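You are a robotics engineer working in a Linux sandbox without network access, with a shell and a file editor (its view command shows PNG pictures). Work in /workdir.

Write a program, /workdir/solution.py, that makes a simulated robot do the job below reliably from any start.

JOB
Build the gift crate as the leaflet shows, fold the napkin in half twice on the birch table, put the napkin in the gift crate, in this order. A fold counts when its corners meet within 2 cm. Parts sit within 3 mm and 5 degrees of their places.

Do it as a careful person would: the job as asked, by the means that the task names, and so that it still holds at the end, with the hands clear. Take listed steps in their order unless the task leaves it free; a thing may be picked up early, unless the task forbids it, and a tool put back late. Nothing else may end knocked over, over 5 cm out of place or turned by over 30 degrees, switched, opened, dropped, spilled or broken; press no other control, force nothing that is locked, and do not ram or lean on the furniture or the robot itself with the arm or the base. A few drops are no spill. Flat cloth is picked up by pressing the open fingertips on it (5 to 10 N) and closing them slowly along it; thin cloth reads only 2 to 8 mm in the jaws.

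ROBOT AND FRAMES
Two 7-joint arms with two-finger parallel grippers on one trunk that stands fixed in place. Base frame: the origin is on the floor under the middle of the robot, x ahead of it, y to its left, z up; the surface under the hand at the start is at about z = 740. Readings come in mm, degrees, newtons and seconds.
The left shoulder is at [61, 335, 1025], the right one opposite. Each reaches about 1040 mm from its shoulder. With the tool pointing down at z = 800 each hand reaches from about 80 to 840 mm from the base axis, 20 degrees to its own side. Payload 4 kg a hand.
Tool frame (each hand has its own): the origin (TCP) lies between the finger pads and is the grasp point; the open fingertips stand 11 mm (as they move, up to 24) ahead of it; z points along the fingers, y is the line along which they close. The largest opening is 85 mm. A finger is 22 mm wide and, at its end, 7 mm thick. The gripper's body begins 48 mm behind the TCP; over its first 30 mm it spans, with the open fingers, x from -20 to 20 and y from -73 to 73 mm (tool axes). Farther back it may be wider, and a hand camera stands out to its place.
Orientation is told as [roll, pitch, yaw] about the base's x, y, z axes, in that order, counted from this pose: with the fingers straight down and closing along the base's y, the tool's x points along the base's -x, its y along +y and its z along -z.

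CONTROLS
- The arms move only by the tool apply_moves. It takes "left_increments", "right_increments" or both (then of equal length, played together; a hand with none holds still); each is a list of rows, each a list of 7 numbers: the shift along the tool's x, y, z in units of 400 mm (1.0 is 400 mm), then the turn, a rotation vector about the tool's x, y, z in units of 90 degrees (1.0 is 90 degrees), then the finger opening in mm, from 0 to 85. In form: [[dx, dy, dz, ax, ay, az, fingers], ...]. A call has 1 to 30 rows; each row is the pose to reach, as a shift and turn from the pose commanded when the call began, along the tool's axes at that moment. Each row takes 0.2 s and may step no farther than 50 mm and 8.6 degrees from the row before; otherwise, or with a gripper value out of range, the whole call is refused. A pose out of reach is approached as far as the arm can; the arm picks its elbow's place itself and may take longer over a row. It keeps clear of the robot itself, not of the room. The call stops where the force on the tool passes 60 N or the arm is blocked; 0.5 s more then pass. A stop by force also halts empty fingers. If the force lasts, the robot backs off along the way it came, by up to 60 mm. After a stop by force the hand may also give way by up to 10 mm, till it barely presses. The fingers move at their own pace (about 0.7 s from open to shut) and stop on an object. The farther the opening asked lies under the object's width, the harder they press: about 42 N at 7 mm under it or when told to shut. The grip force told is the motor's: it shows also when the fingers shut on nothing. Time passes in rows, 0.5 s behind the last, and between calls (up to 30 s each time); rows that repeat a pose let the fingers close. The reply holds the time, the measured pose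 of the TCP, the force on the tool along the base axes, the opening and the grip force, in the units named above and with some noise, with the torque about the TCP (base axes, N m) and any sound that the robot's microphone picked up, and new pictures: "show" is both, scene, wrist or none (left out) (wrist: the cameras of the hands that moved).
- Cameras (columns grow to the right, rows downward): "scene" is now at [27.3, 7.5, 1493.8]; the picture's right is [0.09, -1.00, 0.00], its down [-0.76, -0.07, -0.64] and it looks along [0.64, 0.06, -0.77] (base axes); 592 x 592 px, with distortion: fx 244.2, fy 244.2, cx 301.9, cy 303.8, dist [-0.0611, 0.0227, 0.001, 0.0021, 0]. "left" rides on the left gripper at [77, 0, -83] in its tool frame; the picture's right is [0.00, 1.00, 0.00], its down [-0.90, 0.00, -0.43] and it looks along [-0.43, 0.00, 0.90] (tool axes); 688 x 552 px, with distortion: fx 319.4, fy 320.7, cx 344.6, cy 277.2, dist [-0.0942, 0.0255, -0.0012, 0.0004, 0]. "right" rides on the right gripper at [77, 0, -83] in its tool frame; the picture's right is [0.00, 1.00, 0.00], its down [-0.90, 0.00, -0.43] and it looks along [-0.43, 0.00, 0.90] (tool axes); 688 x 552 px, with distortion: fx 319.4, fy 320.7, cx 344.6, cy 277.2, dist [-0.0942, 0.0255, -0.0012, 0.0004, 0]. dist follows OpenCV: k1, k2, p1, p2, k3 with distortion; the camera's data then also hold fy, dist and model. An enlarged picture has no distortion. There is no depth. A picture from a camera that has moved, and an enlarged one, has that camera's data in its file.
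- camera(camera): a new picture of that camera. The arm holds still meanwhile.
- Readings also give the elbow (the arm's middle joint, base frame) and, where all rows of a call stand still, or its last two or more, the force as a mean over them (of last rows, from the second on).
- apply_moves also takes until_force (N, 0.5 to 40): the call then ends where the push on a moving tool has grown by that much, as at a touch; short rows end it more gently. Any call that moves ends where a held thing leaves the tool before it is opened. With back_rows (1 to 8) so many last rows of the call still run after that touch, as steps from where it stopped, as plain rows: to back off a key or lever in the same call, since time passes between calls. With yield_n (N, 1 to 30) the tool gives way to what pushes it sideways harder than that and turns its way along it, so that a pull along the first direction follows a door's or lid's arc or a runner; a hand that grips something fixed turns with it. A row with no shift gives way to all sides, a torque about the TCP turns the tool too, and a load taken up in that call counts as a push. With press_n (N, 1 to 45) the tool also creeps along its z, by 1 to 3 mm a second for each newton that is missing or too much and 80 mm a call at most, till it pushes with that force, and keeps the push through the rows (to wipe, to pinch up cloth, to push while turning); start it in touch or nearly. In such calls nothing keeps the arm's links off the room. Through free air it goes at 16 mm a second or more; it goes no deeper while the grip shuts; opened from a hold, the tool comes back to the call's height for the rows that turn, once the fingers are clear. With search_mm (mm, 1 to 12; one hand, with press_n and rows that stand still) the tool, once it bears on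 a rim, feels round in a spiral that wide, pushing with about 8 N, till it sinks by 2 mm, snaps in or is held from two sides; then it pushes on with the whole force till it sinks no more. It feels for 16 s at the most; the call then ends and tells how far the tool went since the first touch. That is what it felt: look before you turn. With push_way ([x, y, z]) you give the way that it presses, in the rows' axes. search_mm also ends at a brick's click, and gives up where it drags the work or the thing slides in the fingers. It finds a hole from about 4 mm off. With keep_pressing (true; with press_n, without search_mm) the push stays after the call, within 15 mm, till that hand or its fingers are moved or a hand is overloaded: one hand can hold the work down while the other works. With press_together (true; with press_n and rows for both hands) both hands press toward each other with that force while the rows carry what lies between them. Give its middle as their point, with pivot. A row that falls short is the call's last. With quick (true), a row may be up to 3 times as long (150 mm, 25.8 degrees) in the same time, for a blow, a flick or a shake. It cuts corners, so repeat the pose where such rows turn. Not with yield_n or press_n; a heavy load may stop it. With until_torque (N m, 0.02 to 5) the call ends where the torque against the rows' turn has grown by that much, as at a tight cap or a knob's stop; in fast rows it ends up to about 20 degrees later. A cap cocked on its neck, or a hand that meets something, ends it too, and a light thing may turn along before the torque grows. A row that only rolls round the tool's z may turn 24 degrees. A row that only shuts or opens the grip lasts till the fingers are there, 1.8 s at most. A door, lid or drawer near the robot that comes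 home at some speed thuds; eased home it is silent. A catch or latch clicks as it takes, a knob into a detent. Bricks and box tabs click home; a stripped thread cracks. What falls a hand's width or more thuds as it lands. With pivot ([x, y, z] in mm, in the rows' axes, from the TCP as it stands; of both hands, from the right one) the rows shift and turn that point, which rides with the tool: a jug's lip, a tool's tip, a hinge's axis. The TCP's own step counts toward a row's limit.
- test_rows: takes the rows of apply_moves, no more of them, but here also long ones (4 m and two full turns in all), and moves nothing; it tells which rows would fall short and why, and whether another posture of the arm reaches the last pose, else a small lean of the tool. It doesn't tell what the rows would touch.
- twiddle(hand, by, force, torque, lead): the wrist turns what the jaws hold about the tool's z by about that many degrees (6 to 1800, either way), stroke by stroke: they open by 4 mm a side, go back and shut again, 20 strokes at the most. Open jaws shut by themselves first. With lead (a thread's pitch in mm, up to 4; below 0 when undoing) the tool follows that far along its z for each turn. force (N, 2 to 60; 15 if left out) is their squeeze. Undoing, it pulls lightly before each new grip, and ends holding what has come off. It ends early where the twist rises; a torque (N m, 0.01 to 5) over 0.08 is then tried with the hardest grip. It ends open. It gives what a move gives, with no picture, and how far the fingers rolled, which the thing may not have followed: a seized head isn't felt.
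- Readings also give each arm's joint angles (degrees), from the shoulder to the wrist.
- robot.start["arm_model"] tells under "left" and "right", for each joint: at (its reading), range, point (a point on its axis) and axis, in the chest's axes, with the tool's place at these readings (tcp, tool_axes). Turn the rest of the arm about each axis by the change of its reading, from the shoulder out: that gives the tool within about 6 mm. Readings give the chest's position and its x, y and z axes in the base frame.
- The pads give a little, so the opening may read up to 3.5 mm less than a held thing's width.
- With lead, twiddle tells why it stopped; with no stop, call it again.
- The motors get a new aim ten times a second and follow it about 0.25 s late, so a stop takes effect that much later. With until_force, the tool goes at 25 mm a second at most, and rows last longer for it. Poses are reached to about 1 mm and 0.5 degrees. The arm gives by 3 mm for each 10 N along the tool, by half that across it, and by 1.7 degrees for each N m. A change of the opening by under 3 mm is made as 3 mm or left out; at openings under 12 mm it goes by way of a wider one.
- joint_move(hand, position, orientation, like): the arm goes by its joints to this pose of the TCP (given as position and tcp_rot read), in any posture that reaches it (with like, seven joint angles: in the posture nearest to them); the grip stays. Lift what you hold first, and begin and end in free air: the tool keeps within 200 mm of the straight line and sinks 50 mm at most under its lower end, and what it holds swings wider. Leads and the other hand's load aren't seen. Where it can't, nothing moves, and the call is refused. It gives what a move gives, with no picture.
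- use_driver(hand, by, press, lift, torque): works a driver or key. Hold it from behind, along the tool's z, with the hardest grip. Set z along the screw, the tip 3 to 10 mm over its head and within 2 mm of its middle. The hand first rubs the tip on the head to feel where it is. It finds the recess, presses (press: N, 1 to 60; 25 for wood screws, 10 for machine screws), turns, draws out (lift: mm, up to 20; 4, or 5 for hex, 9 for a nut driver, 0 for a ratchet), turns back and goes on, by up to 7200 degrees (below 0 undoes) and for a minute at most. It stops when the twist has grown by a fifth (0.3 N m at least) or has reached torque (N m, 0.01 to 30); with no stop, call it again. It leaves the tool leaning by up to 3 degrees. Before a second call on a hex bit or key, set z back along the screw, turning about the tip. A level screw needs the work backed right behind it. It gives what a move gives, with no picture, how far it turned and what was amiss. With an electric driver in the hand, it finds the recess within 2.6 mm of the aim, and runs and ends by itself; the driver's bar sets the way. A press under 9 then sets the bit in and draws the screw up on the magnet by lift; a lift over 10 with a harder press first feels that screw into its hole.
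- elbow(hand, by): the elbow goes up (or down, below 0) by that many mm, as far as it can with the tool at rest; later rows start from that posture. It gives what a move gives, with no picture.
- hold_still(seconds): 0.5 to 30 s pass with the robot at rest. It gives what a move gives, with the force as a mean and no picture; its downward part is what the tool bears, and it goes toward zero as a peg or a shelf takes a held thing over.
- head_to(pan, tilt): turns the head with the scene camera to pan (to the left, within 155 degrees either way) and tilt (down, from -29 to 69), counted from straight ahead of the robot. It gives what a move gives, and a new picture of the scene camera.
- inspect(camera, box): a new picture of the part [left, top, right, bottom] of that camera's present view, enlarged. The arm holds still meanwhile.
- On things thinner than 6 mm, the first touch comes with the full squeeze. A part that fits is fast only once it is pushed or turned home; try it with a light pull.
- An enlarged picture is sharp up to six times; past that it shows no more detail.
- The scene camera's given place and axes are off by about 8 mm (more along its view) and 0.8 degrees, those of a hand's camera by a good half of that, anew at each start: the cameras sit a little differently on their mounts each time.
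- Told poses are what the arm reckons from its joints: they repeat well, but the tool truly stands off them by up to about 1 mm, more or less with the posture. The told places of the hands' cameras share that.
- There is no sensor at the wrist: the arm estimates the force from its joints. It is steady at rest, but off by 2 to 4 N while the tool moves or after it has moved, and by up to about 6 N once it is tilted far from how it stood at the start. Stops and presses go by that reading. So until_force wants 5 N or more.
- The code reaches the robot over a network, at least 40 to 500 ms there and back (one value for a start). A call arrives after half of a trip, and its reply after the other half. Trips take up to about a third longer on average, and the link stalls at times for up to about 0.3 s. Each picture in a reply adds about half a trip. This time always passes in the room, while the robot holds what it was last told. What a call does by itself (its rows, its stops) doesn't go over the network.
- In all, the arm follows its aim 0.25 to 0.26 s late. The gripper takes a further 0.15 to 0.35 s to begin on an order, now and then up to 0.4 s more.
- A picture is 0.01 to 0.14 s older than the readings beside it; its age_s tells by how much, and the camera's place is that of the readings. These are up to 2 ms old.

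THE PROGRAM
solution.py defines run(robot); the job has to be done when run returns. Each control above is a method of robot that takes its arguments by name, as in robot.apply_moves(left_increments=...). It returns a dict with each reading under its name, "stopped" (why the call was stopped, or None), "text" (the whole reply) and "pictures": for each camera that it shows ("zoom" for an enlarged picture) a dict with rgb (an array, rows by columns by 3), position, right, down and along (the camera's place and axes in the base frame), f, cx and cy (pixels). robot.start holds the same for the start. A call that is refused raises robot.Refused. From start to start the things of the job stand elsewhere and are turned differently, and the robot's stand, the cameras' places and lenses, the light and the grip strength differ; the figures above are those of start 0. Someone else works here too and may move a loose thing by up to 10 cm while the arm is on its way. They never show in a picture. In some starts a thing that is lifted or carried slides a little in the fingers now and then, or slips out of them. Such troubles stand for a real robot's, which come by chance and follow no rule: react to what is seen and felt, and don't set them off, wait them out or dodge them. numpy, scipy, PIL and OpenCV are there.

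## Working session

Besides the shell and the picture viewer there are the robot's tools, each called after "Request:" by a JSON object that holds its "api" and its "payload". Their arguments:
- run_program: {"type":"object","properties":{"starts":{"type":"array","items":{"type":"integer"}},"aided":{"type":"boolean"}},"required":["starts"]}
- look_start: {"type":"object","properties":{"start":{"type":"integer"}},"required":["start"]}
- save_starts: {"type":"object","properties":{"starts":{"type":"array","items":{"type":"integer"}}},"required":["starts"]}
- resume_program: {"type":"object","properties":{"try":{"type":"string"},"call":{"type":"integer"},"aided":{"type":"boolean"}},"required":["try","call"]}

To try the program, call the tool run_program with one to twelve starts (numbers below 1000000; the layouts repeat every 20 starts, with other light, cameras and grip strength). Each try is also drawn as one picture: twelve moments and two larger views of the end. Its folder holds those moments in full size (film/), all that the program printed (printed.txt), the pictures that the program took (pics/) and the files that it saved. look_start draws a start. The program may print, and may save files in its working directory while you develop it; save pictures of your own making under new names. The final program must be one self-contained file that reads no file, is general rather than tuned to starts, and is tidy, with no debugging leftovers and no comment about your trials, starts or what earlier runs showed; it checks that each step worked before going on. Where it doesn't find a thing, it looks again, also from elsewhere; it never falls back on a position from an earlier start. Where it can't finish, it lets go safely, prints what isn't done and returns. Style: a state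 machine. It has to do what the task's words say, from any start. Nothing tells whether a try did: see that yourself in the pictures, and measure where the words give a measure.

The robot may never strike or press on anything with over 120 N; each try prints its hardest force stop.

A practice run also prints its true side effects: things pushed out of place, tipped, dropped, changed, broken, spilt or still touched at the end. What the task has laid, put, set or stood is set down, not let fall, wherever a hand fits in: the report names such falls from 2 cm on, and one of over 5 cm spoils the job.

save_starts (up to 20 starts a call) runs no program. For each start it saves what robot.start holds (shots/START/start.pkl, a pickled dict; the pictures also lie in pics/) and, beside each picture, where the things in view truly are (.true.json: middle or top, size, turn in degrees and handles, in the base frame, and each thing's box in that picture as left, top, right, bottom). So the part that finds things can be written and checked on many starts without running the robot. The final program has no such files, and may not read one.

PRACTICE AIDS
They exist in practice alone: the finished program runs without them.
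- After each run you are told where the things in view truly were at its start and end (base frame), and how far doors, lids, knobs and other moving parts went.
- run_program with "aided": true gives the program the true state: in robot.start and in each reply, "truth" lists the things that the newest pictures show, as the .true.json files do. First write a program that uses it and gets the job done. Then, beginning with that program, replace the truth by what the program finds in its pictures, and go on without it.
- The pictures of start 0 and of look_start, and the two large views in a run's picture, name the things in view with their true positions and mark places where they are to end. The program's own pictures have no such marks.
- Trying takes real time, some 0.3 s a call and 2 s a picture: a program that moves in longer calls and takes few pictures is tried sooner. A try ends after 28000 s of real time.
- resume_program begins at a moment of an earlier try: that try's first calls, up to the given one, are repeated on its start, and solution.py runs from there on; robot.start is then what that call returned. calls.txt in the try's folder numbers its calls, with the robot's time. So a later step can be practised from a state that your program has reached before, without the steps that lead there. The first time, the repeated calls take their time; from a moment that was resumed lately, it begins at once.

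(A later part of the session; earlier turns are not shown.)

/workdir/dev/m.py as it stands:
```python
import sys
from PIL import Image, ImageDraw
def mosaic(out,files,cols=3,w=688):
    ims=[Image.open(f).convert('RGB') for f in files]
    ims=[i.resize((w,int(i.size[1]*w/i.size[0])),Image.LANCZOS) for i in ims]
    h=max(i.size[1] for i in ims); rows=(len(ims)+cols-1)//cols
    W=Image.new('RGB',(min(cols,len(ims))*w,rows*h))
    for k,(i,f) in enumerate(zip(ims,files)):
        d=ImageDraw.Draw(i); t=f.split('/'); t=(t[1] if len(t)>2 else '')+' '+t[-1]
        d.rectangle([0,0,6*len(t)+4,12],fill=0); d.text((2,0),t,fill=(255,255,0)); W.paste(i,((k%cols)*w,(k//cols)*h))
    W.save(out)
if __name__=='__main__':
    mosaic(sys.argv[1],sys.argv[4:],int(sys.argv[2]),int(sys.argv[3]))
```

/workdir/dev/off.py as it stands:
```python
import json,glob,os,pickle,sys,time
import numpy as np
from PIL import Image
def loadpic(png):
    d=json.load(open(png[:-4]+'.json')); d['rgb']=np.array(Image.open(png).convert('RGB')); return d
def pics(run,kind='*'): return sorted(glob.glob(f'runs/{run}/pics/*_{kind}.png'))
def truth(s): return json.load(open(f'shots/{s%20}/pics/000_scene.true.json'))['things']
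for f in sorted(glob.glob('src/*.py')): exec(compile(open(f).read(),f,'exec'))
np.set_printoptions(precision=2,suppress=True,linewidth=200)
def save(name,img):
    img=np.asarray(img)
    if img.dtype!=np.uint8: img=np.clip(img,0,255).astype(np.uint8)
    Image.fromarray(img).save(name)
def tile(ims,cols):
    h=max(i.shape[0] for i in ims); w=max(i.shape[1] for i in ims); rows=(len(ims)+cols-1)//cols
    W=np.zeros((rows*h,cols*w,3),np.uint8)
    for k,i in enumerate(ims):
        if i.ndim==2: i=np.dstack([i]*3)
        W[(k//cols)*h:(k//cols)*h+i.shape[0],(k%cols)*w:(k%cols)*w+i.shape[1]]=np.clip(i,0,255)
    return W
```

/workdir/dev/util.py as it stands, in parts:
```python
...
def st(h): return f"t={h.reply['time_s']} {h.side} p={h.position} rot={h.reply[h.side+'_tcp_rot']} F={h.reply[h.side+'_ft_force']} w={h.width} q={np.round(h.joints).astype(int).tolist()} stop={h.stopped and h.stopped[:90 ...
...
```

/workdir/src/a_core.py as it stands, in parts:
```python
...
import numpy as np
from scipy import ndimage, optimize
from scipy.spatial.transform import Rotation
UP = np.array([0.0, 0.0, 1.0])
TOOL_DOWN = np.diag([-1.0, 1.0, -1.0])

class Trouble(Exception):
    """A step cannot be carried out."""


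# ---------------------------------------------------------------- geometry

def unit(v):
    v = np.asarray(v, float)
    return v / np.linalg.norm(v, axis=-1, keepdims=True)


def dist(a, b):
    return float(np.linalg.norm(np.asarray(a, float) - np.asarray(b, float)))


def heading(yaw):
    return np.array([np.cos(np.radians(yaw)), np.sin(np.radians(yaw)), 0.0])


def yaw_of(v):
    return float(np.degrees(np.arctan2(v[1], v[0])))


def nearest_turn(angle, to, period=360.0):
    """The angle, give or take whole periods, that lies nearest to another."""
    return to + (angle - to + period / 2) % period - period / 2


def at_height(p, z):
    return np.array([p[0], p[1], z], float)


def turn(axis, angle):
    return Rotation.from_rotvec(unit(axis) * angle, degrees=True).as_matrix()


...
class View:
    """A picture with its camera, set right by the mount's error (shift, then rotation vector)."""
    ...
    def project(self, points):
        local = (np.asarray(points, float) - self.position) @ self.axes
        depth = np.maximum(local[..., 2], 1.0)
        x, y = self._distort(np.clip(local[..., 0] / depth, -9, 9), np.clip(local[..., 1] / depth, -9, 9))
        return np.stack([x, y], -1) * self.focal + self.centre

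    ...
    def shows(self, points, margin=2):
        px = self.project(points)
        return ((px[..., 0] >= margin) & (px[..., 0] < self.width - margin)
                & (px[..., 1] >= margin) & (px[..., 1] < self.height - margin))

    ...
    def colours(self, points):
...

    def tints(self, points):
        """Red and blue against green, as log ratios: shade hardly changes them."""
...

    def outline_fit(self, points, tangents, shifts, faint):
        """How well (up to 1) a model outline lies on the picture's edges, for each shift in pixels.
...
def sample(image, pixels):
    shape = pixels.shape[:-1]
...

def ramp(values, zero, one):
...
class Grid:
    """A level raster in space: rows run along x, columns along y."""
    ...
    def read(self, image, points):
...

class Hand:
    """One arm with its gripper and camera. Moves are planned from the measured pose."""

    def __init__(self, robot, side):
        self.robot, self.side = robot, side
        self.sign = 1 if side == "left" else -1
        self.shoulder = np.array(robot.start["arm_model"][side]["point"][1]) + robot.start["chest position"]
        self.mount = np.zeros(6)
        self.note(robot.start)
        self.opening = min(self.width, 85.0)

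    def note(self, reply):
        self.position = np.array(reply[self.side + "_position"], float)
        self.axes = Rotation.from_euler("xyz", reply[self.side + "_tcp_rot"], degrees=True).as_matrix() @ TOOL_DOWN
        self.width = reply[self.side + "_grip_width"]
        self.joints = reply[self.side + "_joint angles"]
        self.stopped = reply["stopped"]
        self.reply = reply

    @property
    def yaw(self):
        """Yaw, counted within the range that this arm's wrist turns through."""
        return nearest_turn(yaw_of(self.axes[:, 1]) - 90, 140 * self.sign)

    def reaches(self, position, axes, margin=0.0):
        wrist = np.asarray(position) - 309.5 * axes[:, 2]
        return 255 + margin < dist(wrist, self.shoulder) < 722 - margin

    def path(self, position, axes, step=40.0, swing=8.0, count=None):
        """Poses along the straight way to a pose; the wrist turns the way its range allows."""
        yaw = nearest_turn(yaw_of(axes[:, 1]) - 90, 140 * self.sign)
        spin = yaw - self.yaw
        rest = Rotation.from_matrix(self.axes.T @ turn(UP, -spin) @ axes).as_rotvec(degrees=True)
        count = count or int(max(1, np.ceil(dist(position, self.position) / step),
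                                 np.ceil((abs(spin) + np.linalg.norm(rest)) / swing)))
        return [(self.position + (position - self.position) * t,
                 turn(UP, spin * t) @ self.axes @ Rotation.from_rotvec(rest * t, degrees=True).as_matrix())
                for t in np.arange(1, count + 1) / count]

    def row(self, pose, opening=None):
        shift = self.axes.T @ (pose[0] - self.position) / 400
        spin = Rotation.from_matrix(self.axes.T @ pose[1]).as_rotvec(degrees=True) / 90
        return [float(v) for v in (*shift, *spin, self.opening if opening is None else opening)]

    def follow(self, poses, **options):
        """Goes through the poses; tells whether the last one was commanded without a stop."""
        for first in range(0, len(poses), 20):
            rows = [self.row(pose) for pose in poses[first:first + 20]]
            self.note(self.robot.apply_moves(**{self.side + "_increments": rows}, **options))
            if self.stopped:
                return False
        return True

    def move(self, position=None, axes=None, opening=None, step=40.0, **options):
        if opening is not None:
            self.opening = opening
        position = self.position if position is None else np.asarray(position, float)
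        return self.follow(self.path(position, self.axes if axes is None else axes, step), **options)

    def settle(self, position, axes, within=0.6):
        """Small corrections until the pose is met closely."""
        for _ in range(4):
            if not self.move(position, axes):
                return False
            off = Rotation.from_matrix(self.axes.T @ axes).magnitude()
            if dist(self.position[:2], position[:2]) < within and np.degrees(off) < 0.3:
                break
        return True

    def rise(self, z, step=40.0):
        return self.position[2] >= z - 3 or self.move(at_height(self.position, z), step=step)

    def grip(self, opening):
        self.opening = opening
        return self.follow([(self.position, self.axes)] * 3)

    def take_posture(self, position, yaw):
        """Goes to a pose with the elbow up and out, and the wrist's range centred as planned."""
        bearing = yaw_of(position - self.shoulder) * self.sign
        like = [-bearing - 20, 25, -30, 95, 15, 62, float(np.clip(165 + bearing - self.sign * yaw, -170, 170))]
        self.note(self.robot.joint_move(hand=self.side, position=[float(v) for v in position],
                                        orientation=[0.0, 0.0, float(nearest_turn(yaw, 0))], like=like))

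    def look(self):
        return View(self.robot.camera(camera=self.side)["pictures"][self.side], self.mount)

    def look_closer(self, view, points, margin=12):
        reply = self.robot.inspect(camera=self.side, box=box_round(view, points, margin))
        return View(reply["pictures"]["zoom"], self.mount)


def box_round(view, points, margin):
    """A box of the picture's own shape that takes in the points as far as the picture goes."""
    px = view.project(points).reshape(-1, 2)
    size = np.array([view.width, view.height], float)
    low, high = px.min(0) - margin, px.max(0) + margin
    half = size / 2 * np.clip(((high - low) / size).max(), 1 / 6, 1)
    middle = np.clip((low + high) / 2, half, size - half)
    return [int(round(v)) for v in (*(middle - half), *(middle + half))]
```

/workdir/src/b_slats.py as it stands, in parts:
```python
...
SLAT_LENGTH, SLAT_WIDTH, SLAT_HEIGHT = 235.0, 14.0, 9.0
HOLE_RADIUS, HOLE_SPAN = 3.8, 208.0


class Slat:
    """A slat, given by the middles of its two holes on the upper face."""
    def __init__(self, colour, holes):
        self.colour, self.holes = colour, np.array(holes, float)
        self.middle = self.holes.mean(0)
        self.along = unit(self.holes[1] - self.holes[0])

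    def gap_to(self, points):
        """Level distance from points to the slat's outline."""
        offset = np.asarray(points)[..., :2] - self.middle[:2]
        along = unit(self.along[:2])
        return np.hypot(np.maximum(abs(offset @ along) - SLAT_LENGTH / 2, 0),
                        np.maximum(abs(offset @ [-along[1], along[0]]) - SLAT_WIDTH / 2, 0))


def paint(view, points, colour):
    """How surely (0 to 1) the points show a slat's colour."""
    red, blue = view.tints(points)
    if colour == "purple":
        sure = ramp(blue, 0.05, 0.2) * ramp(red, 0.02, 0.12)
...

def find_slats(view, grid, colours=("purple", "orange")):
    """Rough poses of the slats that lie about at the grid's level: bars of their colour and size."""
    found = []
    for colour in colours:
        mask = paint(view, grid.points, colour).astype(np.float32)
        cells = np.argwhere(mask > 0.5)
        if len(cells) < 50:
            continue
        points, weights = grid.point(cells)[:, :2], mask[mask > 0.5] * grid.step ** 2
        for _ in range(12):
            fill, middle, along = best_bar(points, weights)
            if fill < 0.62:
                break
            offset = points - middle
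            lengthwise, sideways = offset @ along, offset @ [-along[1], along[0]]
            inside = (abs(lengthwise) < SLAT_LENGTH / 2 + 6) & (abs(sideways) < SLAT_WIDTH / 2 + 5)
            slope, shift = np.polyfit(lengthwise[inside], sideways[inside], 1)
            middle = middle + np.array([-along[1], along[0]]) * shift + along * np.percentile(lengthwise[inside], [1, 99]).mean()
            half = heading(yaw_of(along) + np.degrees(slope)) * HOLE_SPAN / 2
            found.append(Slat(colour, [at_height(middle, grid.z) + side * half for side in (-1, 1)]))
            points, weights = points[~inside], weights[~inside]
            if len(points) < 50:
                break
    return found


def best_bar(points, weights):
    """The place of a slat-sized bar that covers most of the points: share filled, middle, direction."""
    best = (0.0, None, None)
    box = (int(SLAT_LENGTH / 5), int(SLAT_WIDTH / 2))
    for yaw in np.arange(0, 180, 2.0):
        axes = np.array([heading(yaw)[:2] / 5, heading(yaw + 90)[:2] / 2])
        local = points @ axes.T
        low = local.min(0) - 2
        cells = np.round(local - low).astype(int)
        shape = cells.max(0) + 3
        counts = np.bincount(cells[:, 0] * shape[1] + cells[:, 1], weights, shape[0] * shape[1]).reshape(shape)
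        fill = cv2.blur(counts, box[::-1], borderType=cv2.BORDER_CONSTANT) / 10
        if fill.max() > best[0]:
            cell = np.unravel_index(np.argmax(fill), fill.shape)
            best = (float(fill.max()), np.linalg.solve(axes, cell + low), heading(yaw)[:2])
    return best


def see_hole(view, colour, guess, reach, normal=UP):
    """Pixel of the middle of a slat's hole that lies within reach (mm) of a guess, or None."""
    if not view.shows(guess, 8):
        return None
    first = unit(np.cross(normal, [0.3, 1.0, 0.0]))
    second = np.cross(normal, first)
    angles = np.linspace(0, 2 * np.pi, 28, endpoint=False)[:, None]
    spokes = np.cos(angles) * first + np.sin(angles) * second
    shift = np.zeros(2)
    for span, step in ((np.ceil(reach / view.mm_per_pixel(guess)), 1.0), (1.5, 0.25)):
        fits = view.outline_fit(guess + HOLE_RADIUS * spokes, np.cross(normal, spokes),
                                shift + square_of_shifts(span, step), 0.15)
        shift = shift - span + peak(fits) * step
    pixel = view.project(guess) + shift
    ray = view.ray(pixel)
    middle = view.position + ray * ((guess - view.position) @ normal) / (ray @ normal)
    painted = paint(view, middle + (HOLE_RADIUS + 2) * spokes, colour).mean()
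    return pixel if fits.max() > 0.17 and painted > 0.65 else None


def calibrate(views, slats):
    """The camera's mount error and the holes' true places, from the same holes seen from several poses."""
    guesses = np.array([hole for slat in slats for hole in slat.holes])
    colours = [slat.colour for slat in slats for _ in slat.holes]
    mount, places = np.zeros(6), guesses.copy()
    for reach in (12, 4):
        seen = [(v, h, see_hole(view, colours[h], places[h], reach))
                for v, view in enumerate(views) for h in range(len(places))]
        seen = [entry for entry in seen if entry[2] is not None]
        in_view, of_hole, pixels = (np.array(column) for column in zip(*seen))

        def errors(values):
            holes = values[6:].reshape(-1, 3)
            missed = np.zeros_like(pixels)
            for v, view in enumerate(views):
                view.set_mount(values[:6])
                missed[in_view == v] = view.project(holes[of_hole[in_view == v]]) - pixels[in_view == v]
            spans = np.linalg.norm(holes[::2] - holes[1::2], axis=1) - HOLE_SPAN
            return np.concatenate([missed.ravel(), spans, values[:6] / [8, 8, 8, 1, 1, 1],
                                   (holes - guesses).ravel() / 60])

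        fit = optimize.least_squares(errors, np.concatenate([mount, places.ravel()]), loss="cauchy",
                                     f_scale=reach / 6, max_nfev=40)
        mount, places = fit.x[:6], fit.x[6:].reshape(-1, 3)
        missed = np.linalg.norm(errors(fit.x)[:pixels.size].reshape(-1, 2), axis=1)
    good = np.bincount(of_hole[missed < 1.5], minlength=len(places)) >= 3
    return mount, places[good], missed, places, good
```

View /workdir/v/a.png

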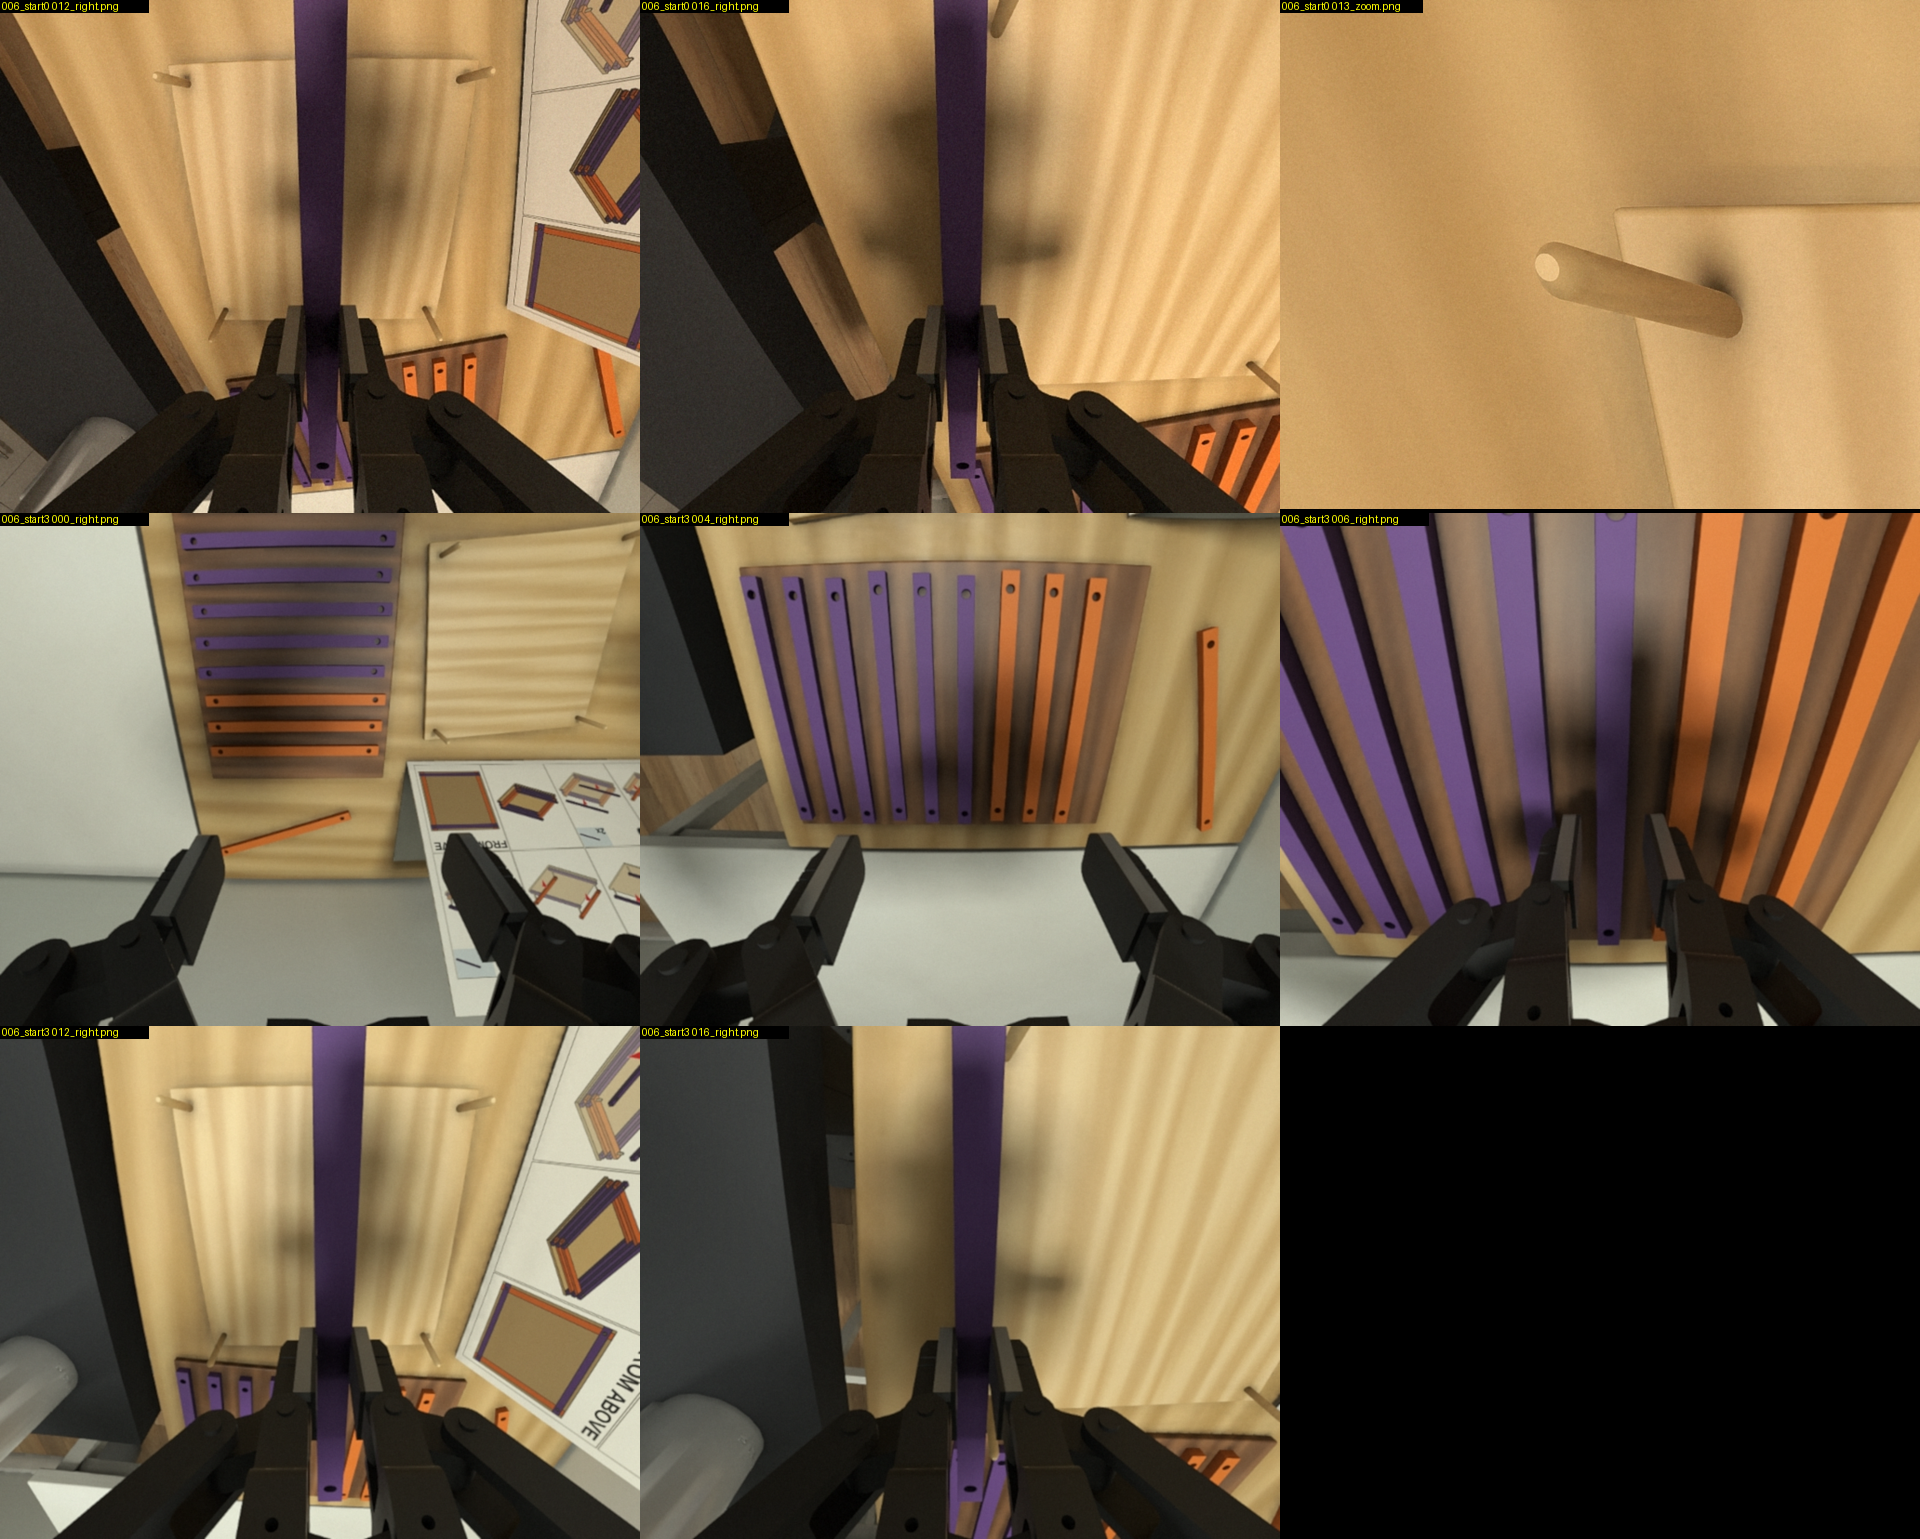

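```bash
cd /workdir && python3 dev/m.py v/a.png 4 480 runs/009_start{10,12,18,25}/pics/004_right.png runs/009_start{10,12,18,25}/pics/020_right.png  runs/009_start{10,12,18,25}/pics/000_scene.png; ls runs/009_start10/ runs/009_start10/film
```

```text
runs/009_start10/:
calls.txt
film
film.png
log.txt
pics
printed.txt
solution.py

runs/009_start10/film:
00_0s.png
01_15s.png
02_15s.png
03_20s.png
04_26s.png
05_26s.png
06_33s.png
07_33s.png
08_38s.png
09_43s.png
10_43s.png
11_45s.pngTraceback (most recent call last):
  File "/workdir/dev/m.py", line 13, in <module>
    mosaic(sys.argv[1],sys.argv[4:],int(sys.argv[2]),int(sys.argv[3]))
    ~~~~~~^^^^^^^^^^^^^^^^^^^^^^^^^^^^^^^^^^^^^^^^^^^^^^^^^^^^^^^^^^^^
  File "/workdir/dev/m.py", line 4, in mosaic
    ims=[Image.open(f).convert('RGB') for f in files]
         ~~~~~~~~~~^^^
    fp = builtins.open(filename, "rb")
FileNotFoundError: [Errno 2] No such file or directory: 'runs/009_start12/pics/020_right.png'
```

View /workdir/v/a.png

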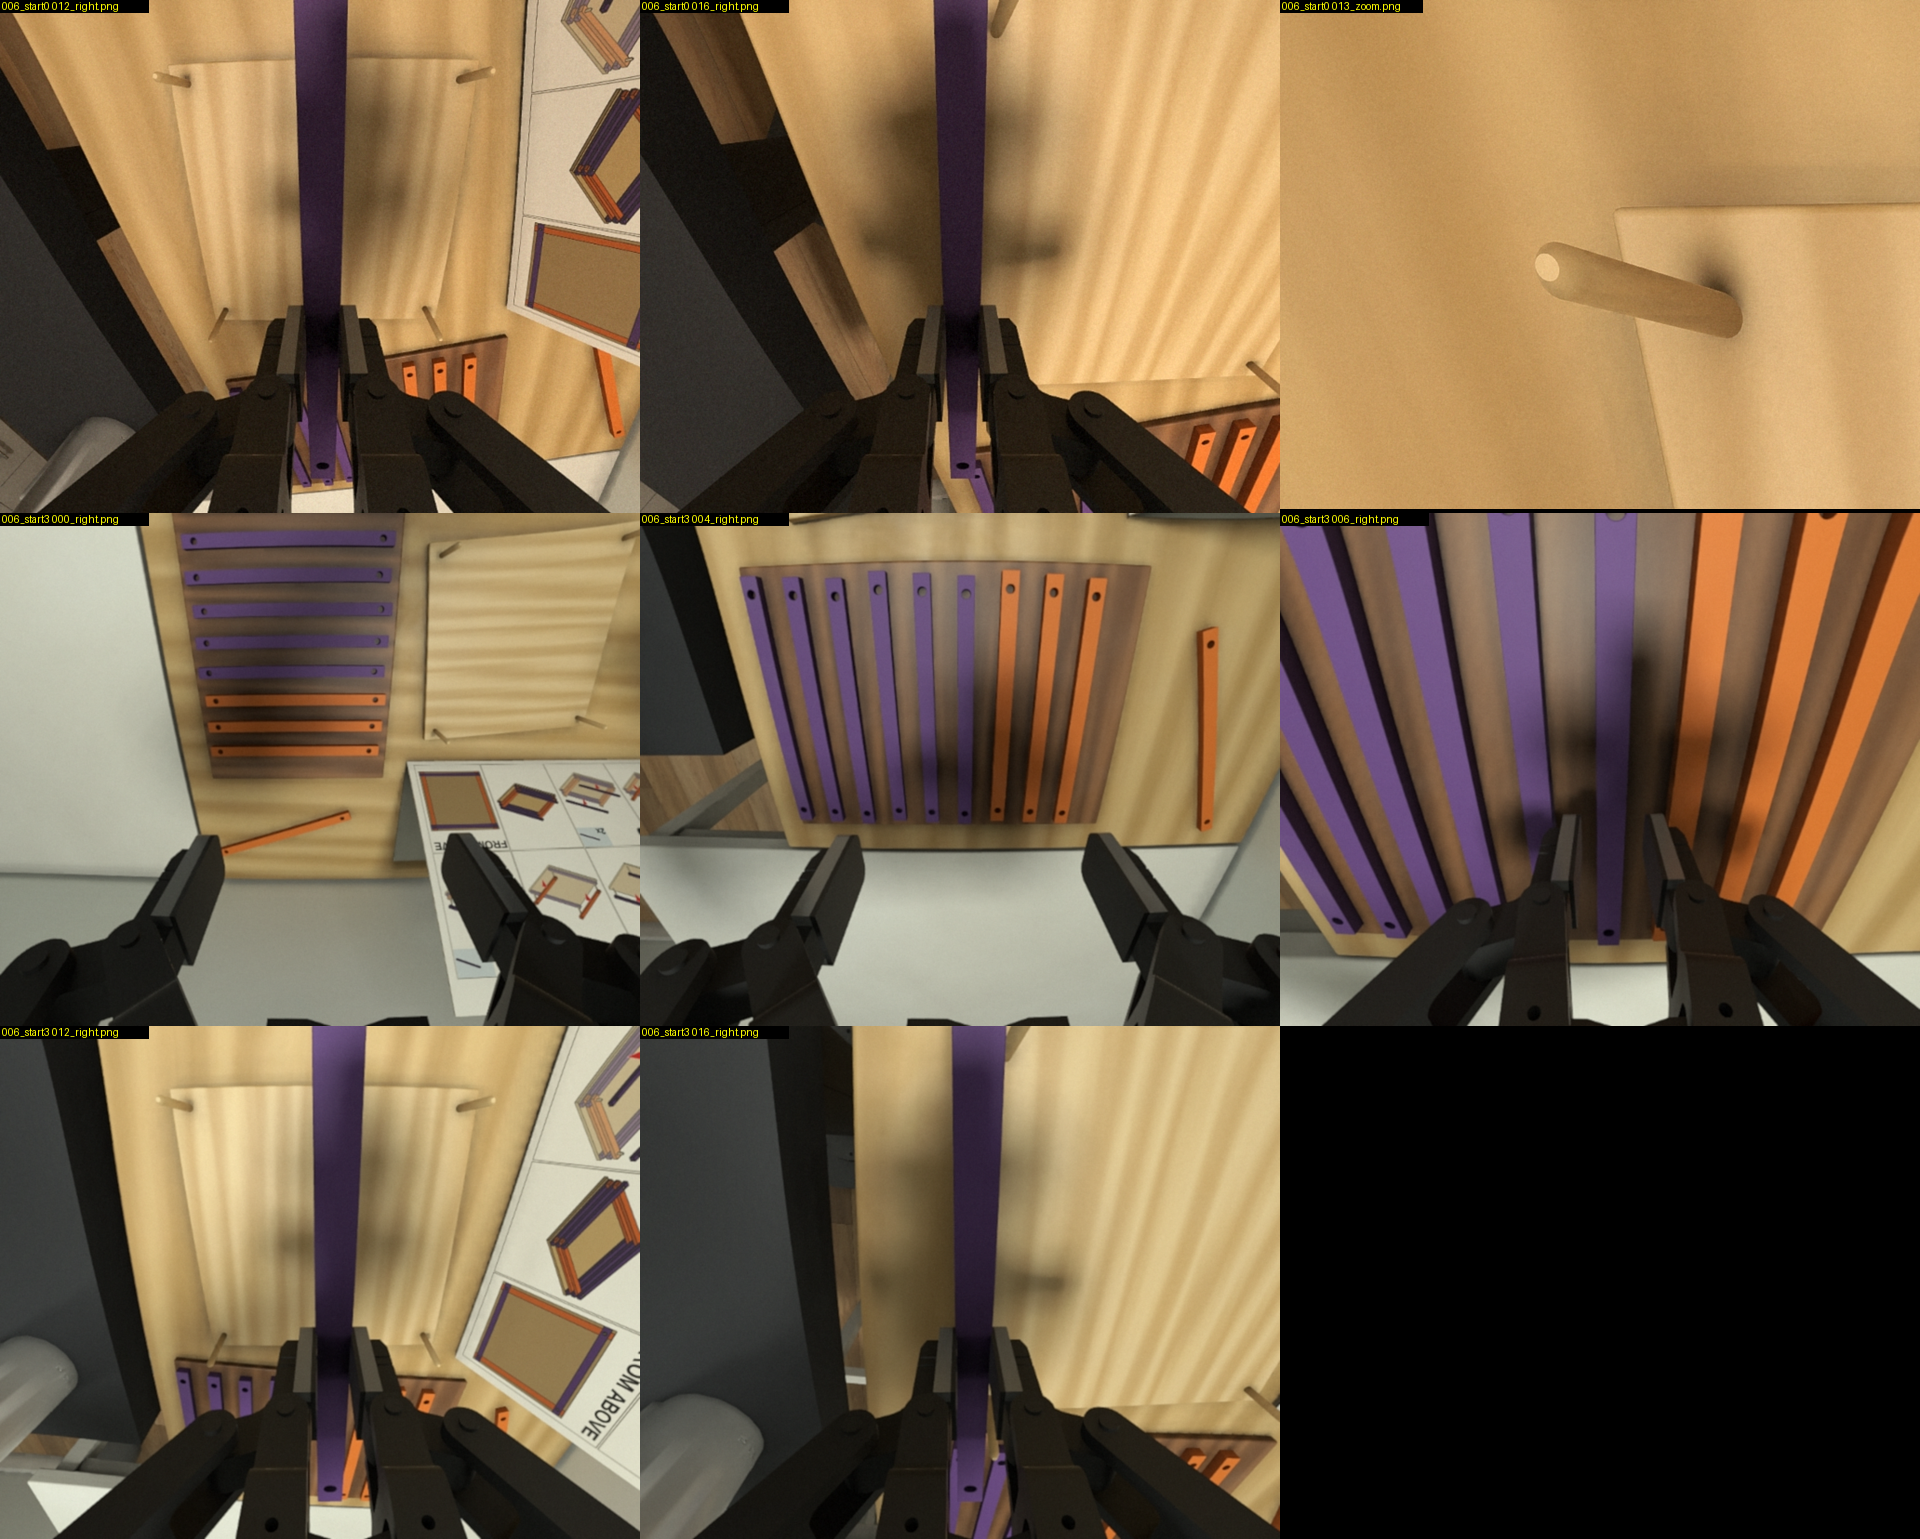

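```bash
cd /workdir && F=""; for s in 10 12 18 25; do F="$F $(ls runs/009_start$s/pics/*_right.png | sed -n 2p)"; done; for s in 10 12 18 25; do F="$F $(ls runs/009_start$s/pics/*_right.png | sed -n 8p)"; done; python3 dev/m.py v/a.png 4 400 $F runs/009_start10/film/{03_20s,06_33s,09_43s,11_45s}.png
```

```text
(no output)
```

View /workdir/v/a.png

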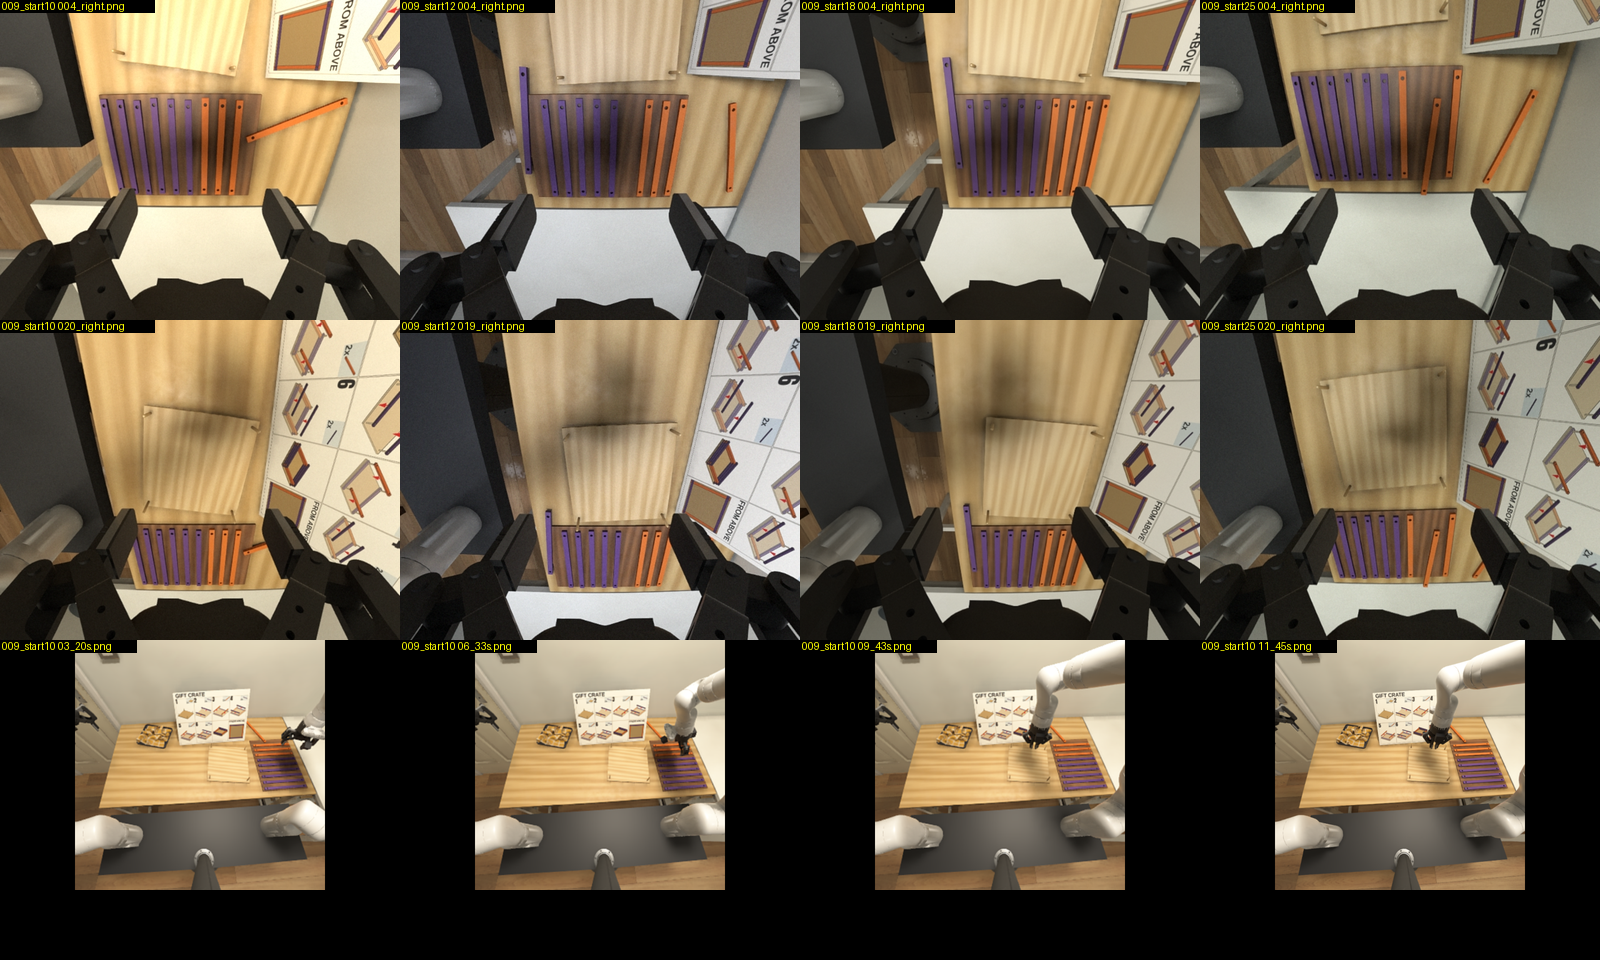

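```bash
cd /workdir && python3 - <<'E'
import re
p='src/a_core.py'; s=open(p).read()
s=s.replace('''class Trouble(Exception):
    """A step cannot be carried out."""
''','''class Trouble(Exception):
    """The job cannot be carried on."""


class Interrupted(Exception):
    """A move through free air was stopped: the hand met something or lost what it held."""
''')
a=s.index('class Hand:'); b=s.index('def box_round')
s=s[:a]+'''class Hand:
    """One arm with its gripper and camera. A pose is a pair: the TCP's position and the tool's axes."""

    def __init__(self, robot, side):
        self.robot, self.side = robot, side
        self.sign = 1 if side == "left" else -1
        self.shoulder = np.array(robot.start["arm_model"][side]["point"][1]) + robot.start["chest position"]
        self.mount = np.zeros(6)
        self.note(robot.start)
        self.opening = min(self.width, 85.0)

    def note(self, reply):
        self.position = np.array(reply[self.side + "_position"], float)
        self.axes = Rotation.from_euler("xyz", reply[self.side + "_tcp_rot"], degrees=True).as_matrix() @ TOOL_DOWN
        self.width = reply[self.side + "_grip_width"]
        self.joints = reply[self.side + "_joint angles"]
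        self.stopped = reply["stopped"]
        self.reply = reply

    @property
    def pose(self):
        return self.position, self.axes

    def wrist_yaw(self, axes):
        """Yaw, counted within the range that this arm's wrist turns through."""
        return nearest_turn(yaw_of(axes[:, 1]) - 90, 140 * self.sign)

    def reaches(self, position, axes):
        wrist = position - 309.5 * axes[:, 2]
        bend = self.sign * (self.wrist_yaw(axes) - yaw_of(wrist - self.shoulder))
        return 256 < dist(wrist, self.shoulder) < 720 and 5 < bend < 325

    def path(self, stops, step=40.0, swing=8.0):
        """Poses along straight ways from here through the stops; the wrist turns as its range allows."""
        poses = [self.pose]
        for position, axes in stops:
            start, start_axes = poses[-1]
            spin = self.wrist_yaw(axes) - self.wrist_yaw(start_axes)
            rest = Rotation.from_matrix(start_axes.T @ turn(UP, -spin) @ axes).as_rotvec(degrees=True)
            count = int(np.ceil(max(dist(position, start) / step, (abs(spin) + np.linalg.norm(rest)) / swing) - 1e-3))
            poses += [(start + (position - start) * t,
                       turn(UP, spin * t) @ start_axes @ Rotation.from_rotvec(rest * t, degrees=True).as_matrix())
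                      for t in np.linspace(0, 1, count + 1)[1:]]
        return poses[1:] or poses

    def row(self, pose):
        shift = self.axes.T @ (pose[0] - self.position) / 400
        spin = Rotation.from_matrix(self.axes.T @ pose[1]).as_rotvec(degrees=True) / 90
        return [float(v) for v in (*shift, *spin, self.opening)]

    def command(self, poses, **options):
        self.note(self.robot.apply_moves(**{self.side + "_increments": [self.row(pose) for pose in poses]}, **options))

    def go(self, *stops, opening=None, step=40.0):
        """Through free air by way of the stops."""
        if opening is not None:
            self.opening = opening
        poses = self.path(stops, step)
        while poses:
            self.command(poses[:20])
            if self.stopped:
                raise Interrupted(self.stopped)
            poses = poses[20:]
            if poses:
                poses = self.path(poses[:1], step + 8, 8.5) + poses[1:]

    def feel(self, position, axes, force=6.0, step=2.5):
        """Slowly toward a pose, until the hand meets something. Tells whether it did."""
        self.command(self.path([(position, axes)], max(step, dist(position, self.position) / 30)), until_force=force)
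        return bool(self.stopped)

    def settle(self, position, axes):
        """Small corrections until the pose is met closely."""
        for _ in range(4):
            off = np.degrees(Rotation.from_matrix(self.axes.T @ axes).magnitude())
            if dist(self.position[:2], position[:2]) + 1.8 * off < 0.7 and abs(self.position[2] - position[2]) < 1.5:
                break
            self.go((position, axes))

    def rise(self, z, step=40.0):
        if self.position[2] < z - 3:
            self.go((at_height(self.position, z), self.axes), step=step)

    def grip(self, opening):
        self.opening = opening
        self.command([self.pose] * 3)

    def take_posture(self, position, yaw):
        """Goes to a pose with the elbow up and out, and the wrist's range centred as planned."""
        bearing = yaw_of(position - self.shoulder) * self.sign
        like = [-bearing - 20, 25, -30, 95, 15, 62, float(np.clip(165 + bearing - self.sign * yaw, -170, 170))]
        self.note(self.robot.joint_move(hand=self.side, position=[float(v) for v in position],
                                        orientation=[0.0, 0.0, float(nearest_turn(yaw, 0))], like=like))

    def look(self):
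        return View(self.robot.camera(camera=self.side)["pictures"][self.side], self.mount)


'''
s=s.rstrip()+'\n'
open(p,'w').write(s)

p='src/b_slats.py'; s=open(p).read()
s=s.replace('''        self.along = unit(self.holes[1] - self.holes[0])

''','''        self.along = unit(self.holes[1] - self.holes[0])

    def axes(self, up=UP):
        """Columns: along the slat, across it, and out of its upper face."""
        across = unit(np.cross(up, self.along))
        return np.column_stack([self.along, across, np.cross(self.along, across)])

    def points(self, along, across=0.0, above=0.0):
        return self.middle + np.stack(np.broadcast_arrays(along, across, above), -1) @ self.axes().T

    def reversed(self):
        return Slat(self.colour, self.holes[::-1])

''')
a=s.index('def find_slats'); b=s.index('def best_bar')
s=s[:a]+'''def silhouettes(view, slats):
    """The pixels that these slats cover, with a margin."""
    mask = np.zeros((view.height, view.width), np.float32)
    box = np.array(list(itertools.product((-SLAT_LENGTH / 2 - 3, SLAT_LENGTH / 2 + 3),
                                          (-SLAT_WIDTH / 2 - 3, SLAT_WIDTH / 2 + 3), (-SLAT_HEIGHT, 0))))
    for slat in slats:
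        for shares in np.linspace([-1, -0.75], [0.75, 1], 8):
            piece = slat.points(np.where(box[:, 0] < 0, *shares) * abs(box[:, 0]), box[:, 1], box[:, 2])
            cv2.fillConvexPoly(mask, cv2.convexHull(np.round(view.project(piece)).astype(np.int32)), 1)
    return mask


def find_slats(view, grid, built=(), colours=("purple", "orange")):
    """Rough poses of the loose slats, taken to lie at the grid's level: bars of their colour and size."""
    found = []
    for colour in colours:
        known = silhouettes(view, [slat for slat in built if slat.colour == colour])
        mask = paint(view, grid.points, colour) * (1 - sample(known, view.project(grid.points)))
        points, weights = grid.points[mask > 0.5][:, :2], mask[mask > 0.5] * grid.step ** 2
        while len(points) >= 50:
            fill, middle, along = best_bar(points, weights)
            if fill < 0.55:
                break
            across = np.array([-along[1], along[0]])
            lengthwise, sideways = (points - middle) @ along, (points - middle) @ across
            inside = (abs(lengthwise) < SLAT_LENGTH / 2 + 25) & (abs(sideways) < SLAT_WIDTH / 2 + 5)
            ends = np.percentile(lengthwise[inside], [4.5, 95.5])
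            if ends[1] - ends[0] > 0.65 * HOLE_SPAN:
                line = np.polyfit(lengthwise[inside], sideways[inside], 1)
                found.append(Slat(colour, [at_height(middle + along * end + across * np.polyval(line, end), grid.z)
                                           for end in ends]))
            points, weights = points[~inside], weights[~inside]
    return found


'''+s[b:]
s=s.replace('''    return mount, places[good], missed, places, good
''','''    return mount, places[good]


def measure_slat(sightings):
    """A slat's exact pose from (view, rough pose in that view) pairs, or None."""
    first = sightings[0][1]
    seen = []
    for view, slat in sightings:
        for end, guess in enumerate(slat.holes if slat.along @ first.along > 0 else slat.holes[::-1]):
            pixel = see_hole(view, slat.colour, guess, 8)
            if pixel is not None:
                seen.append((view, end, pixel))
    if len(seen) < 3:
        return None

    def errors(values):
        holes = values.reshape(2, 3)
        return np.concatenate([view.project(holes[end]) - pixel for view, end, pixel in seen]
                              + [[3 * (dist(*holes) - HOLE_SPAN), (holes[0, 2] - holes[1, 2]) / 15]])

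    fit = optimize.least_squares(errors, first.holes.ravel())
    return Slat(first.colour, fit.x.reshape(2, 3)) if abs(fit.fun[:-1]).max() < 2.5 else None


def see_held_slat(view, pose, colour):
    """The held slat in the tool's frame, and whether its hole by the camera showed. None if it is not seen."""
    position, axes = pose
    camera = (view.position - position) @ axes
    across = np.arange(-16, 16, 0.1)
    stations = np.linspace(22, 98, 20)
    scan = np.stack(np.broadcast_arrays(stations[:, None], across, 17.0), -1)
    painted = paint(view, position + scan @ axes.T, colour) > 0.5
    slopes = np.linalg.norm(np.gradient(view.colours(position + scan @ axes.T), axis=1), axis=-1)
    centres = []
    for station, row, slope in zip(stations, painted, slopes):
        runs, _ = ndimage.label(row)
        run = np.flatnonzero(runs == runs[len(row) // 2])
        if not row[len(row) // 2] or run[0] < 12 or run[-1] >= len(row) - 12:
            continue
        left, right = (np.average(across[k - 12:k + 13], weights=slope[k - 12:k + 13] ** 3 + 1e-9) for k in run[[0, -1]])
        centres.append(camera + ([station, (left + right) / 2, 17.0] - camera) * SLAT_WIDTH / (right - left))
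    if len(centres) < 6:
        return None
    x, y, z = np.transpose(centres)
    lines = [stats.theilslopes(v, x, method="joint") for v in (y, z)]
    root = np.array([0.0, lines[0].intercept, lines[1].intercept])
    along = unit([1.0, lines[0].slope, lines[1].slope])
    hold = Slat(colour, [root - along * HOLE_SPAN / 2, root + along * HOLE_SPAN / 2])
    normal = axes @ hold.axes(-UP)[:, 2]
    centre_line = root + along * np.arange(40.0, 104.0)[:, None]
    in_view = position + centre_line @ axes.T
    rim = [view.outline_fit(point + HOLE_RADIUS * SPOKES @ np.array([axes @ along, np.cross(normal, axes @ along)]),
                            SPOKES @ np.array([np.cross(normal, axes @ along), -axes @ along]), np.zeros(2), 0.15)
           for point in in_view]
    pixel = see_hole(view, colour, in_view[np.argmax(rim)], 2, normal)
    if pixel is None:
        return hold, False
    ray = view.ray(pixel) @ axes
    hole = camera + ray * ((root - camera) @ (normal @ axes)) / (ray @ (normal @ axes))
    near = root + along * ((hole - root) @ along)
    return Slat(colour, [near - along * HOLE_SPAN, near]), True
''')
s=s.replace('''    angles = np.linspace(0, 2 * np.pi, 28, endpoint=False)[:, None]
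    spokes = np.cos(angles) * first + np.sin(angles) * second
''','''    spokes = SPOKES @ np.array([first, second])
''')
s=s.replace('''HOLE_RADIUS, HOLE_SPAN = 3.8, 208.0
''','''HOLE_RADIUS, HOLE_SPAN = 3.8, 208.0
SPOKES = np.array([heading(angle)[:2] for angle in np.arange(0, 360, 12)])
''')
open(p,'w').write(s)
p='src/a_core.py'; s=open(p).read()
s=s.replace('from scipy import ndimage, optimize','from scipy import ndimage, optimize, stats')
open(p,'w').write(s)

p='src/c_crate.py'; s=open(p).read()
s+='''

def slat_sits(view, place):
    """Whether a slat shows at its place, and not farther out as it would if it sat higher."""
    along = np.linspace(-85, 85, 18)[:, None]
    away = np.sign((place.middle - view.position) @ place.axes()[:, 1])
    upon = paint(view, place.points(along, [-4.0, 0.0, 4.0]), place.colour)
    beyond = paint(view, place.points(along, away * (SLAT_WIDTH / 2 + 3)), place.colour)
    return upon.mean(0).min() > 0.6 and beyond.mean() < 0.3


# ---------------------------------------------------------------- the leaflet, which stands in the way

STAND_WIDTH, STAND_DEPTH, STAND_HEIGHT = 420.0, 193.0, 265.0

# Balls (x, y, z, radius in the tool's frame) that take in the gripper, its camera and the wrist.
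HAND_BALLS = np.array([[0, 0, 0, 25], [0, -43, -62, 23], [0, 43, -62, 23], [77, 0, -95, 30],
                       [0, 0, -120, 48], [0, 0, -200, 48], [0, 0, -290, 50]], float)


class Stand:
    """The leaflet, which stands like a tent: the right end of its front foot, and its turn."""

    def __init__(self, corner, yaw):
        self.corner, self.axes = np.array(corner, float), turn(UP, yaw)

    def gap_to(self, points):
        x, y, z = np.moveaxis((points - self.corner) @ self.axes, -1, 0)
        out, up = unit([STAND_HEIGHT, STAND_DEPTH / 2])
        face = np.maximum((abs(x - STAND_DEPTH / 2) - STAND_DEPTH / 2) * out + z * up, z - STAND_HEIGHT)
        return np.hypot(np.maximum(face, 0), np.maximum(abs(y - STAND_WIDTH / 2) - STAND_WIDTH / 2, 0))

    def gap_to_hand(self, position, axes, balls=HAND_BALLS):
        return float((self.gap_to(position + balls[:, :3] @ axes.T) - balls[:, 3]).min())

    def in_front(self, position, room=140.0):
        """The nearest point with that much room to the line of the front foot."""
        return position - self.axes[:, 0] * max(0.0, (position - self.corner) @ self.axes[:, 0] + room)


def find_stand(views, table_z):
    """The leaflet by its lower and right edges, where paper meets wood, and the fit (up to 1)."""
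    up_face = unit([STAND_DEPTH / 2, 0, STAND_HEIGHT])
    feet = np.linspace(15, STAND_WIDTH - 15, 10)[:, None] * [0, 1, 0]
    sides = np.linspace(15, 105, 6)[:, None] * up_face
    best = np.array([640.0, -220.0, 0.0])
    for span, step, yaws, margin in ((210, 7, np.arange(-15, 16, 3.0), 9), (12, 1.5, np.arange(-3, 3.1, 0.75), 3)):
        paper = np.concatenate([feet + margin * up_face, sides + [0, margin, 0]])
        wood = np.concatenate([feet - [margin, 0, 0], sides - [0, margin, 0]])
        corners = Grid(best - span, best + span, table_z, step).points.reshape(-1, 1, 3)
        fits = np.zeros((len(yaws), len(corners)))
        for fit, yaw in zip(fits, best[2] + yaws):
            inner, outer = (corners + points @ turn(UP, yaw).T for points in (paper, wood))
            for view in views:
                (red, blue), (_, wood_blue) = view.tints(inner), view.tints(outer)
                plain = ramp(abs(red), 0.2, 0.12) * ramp(abs(blue), 0.3, 0.2)
                fit += (ramp(blue - wood_blue, 0.03, 0.2) * plain * view.shows(inner)).mean(1) / len(views)
        k, c = np.unravel_index(np.argmax(fits), fits.shape)
        best = np.array([*corners[c, 0, :2], best[2] + yaws[k]])
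    return Stand(at_height(best, table_z), best[2]), float(fits.max())
'''
open(p,'w').write(s)
E
cat > dev/t1.py <<'E'
exec(open('dev/off.py').read())
M=pickle.load(open('dev/mounts.pkl','rb'))
print(M.keys())
for run in ['008_start21']+[f'009_start{s}' for s in (25,12,36,18,10)]:
    s=int(run.split('start')[1]); P=pics(run,'right')
    l=[t for t in truth(s) if t['name']=='crate leaflet'][0]; a=l['yaw']+90
    tc=np.array(l['centre'])-heading(a)*96.5-heading(a+90)*210
    V=[View(loadpic(P[k]),M[run]) for k in (1,7)]
    t=time.time(); st,fit=find_stand(V,740)
    print(run,st.corner[:2]-tc[:2],yaw_of(st.axes[:,0])-a,fit,time.time()-t)
    sl=find_slats(V[0],Grid((180,-700),(880,-100),755,2)); print(len(sl),np.round([dist(*x.holes) for x in sl]))
E
python3 dev/t1.py
```

```text
dict_keys(['008_start21', '009_start25', '009_start12', '009_start36', '009_start18', '009_start10'])Traceback (most recent call last):
  File "/workdir/dev/t1.py", line 8, in <module>
    V=[View(loadpic(P[k]),M[run]) for k in (1,7)]
       ~~~~^^^^^^^^^^^^^^^^^^^^^^
  File "src/a_core.py", line 75, in __init__
    self.set_mount(mount)
    ~~~~~~~~~~~~~~^^^^^^^
  File "src/a_core.py", line 83, in set_mount
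    self.position = np.asarray(self.picture["position"], float) + told @ mount[:3]
                                                                  ~~~~~^~~~~~~~~~~
ValueError: setting an array element with a sequence. The requested array has an inhomogeneous shape after 1 dimensions. The detected shape was (2,) + inhomogeneous part.
```

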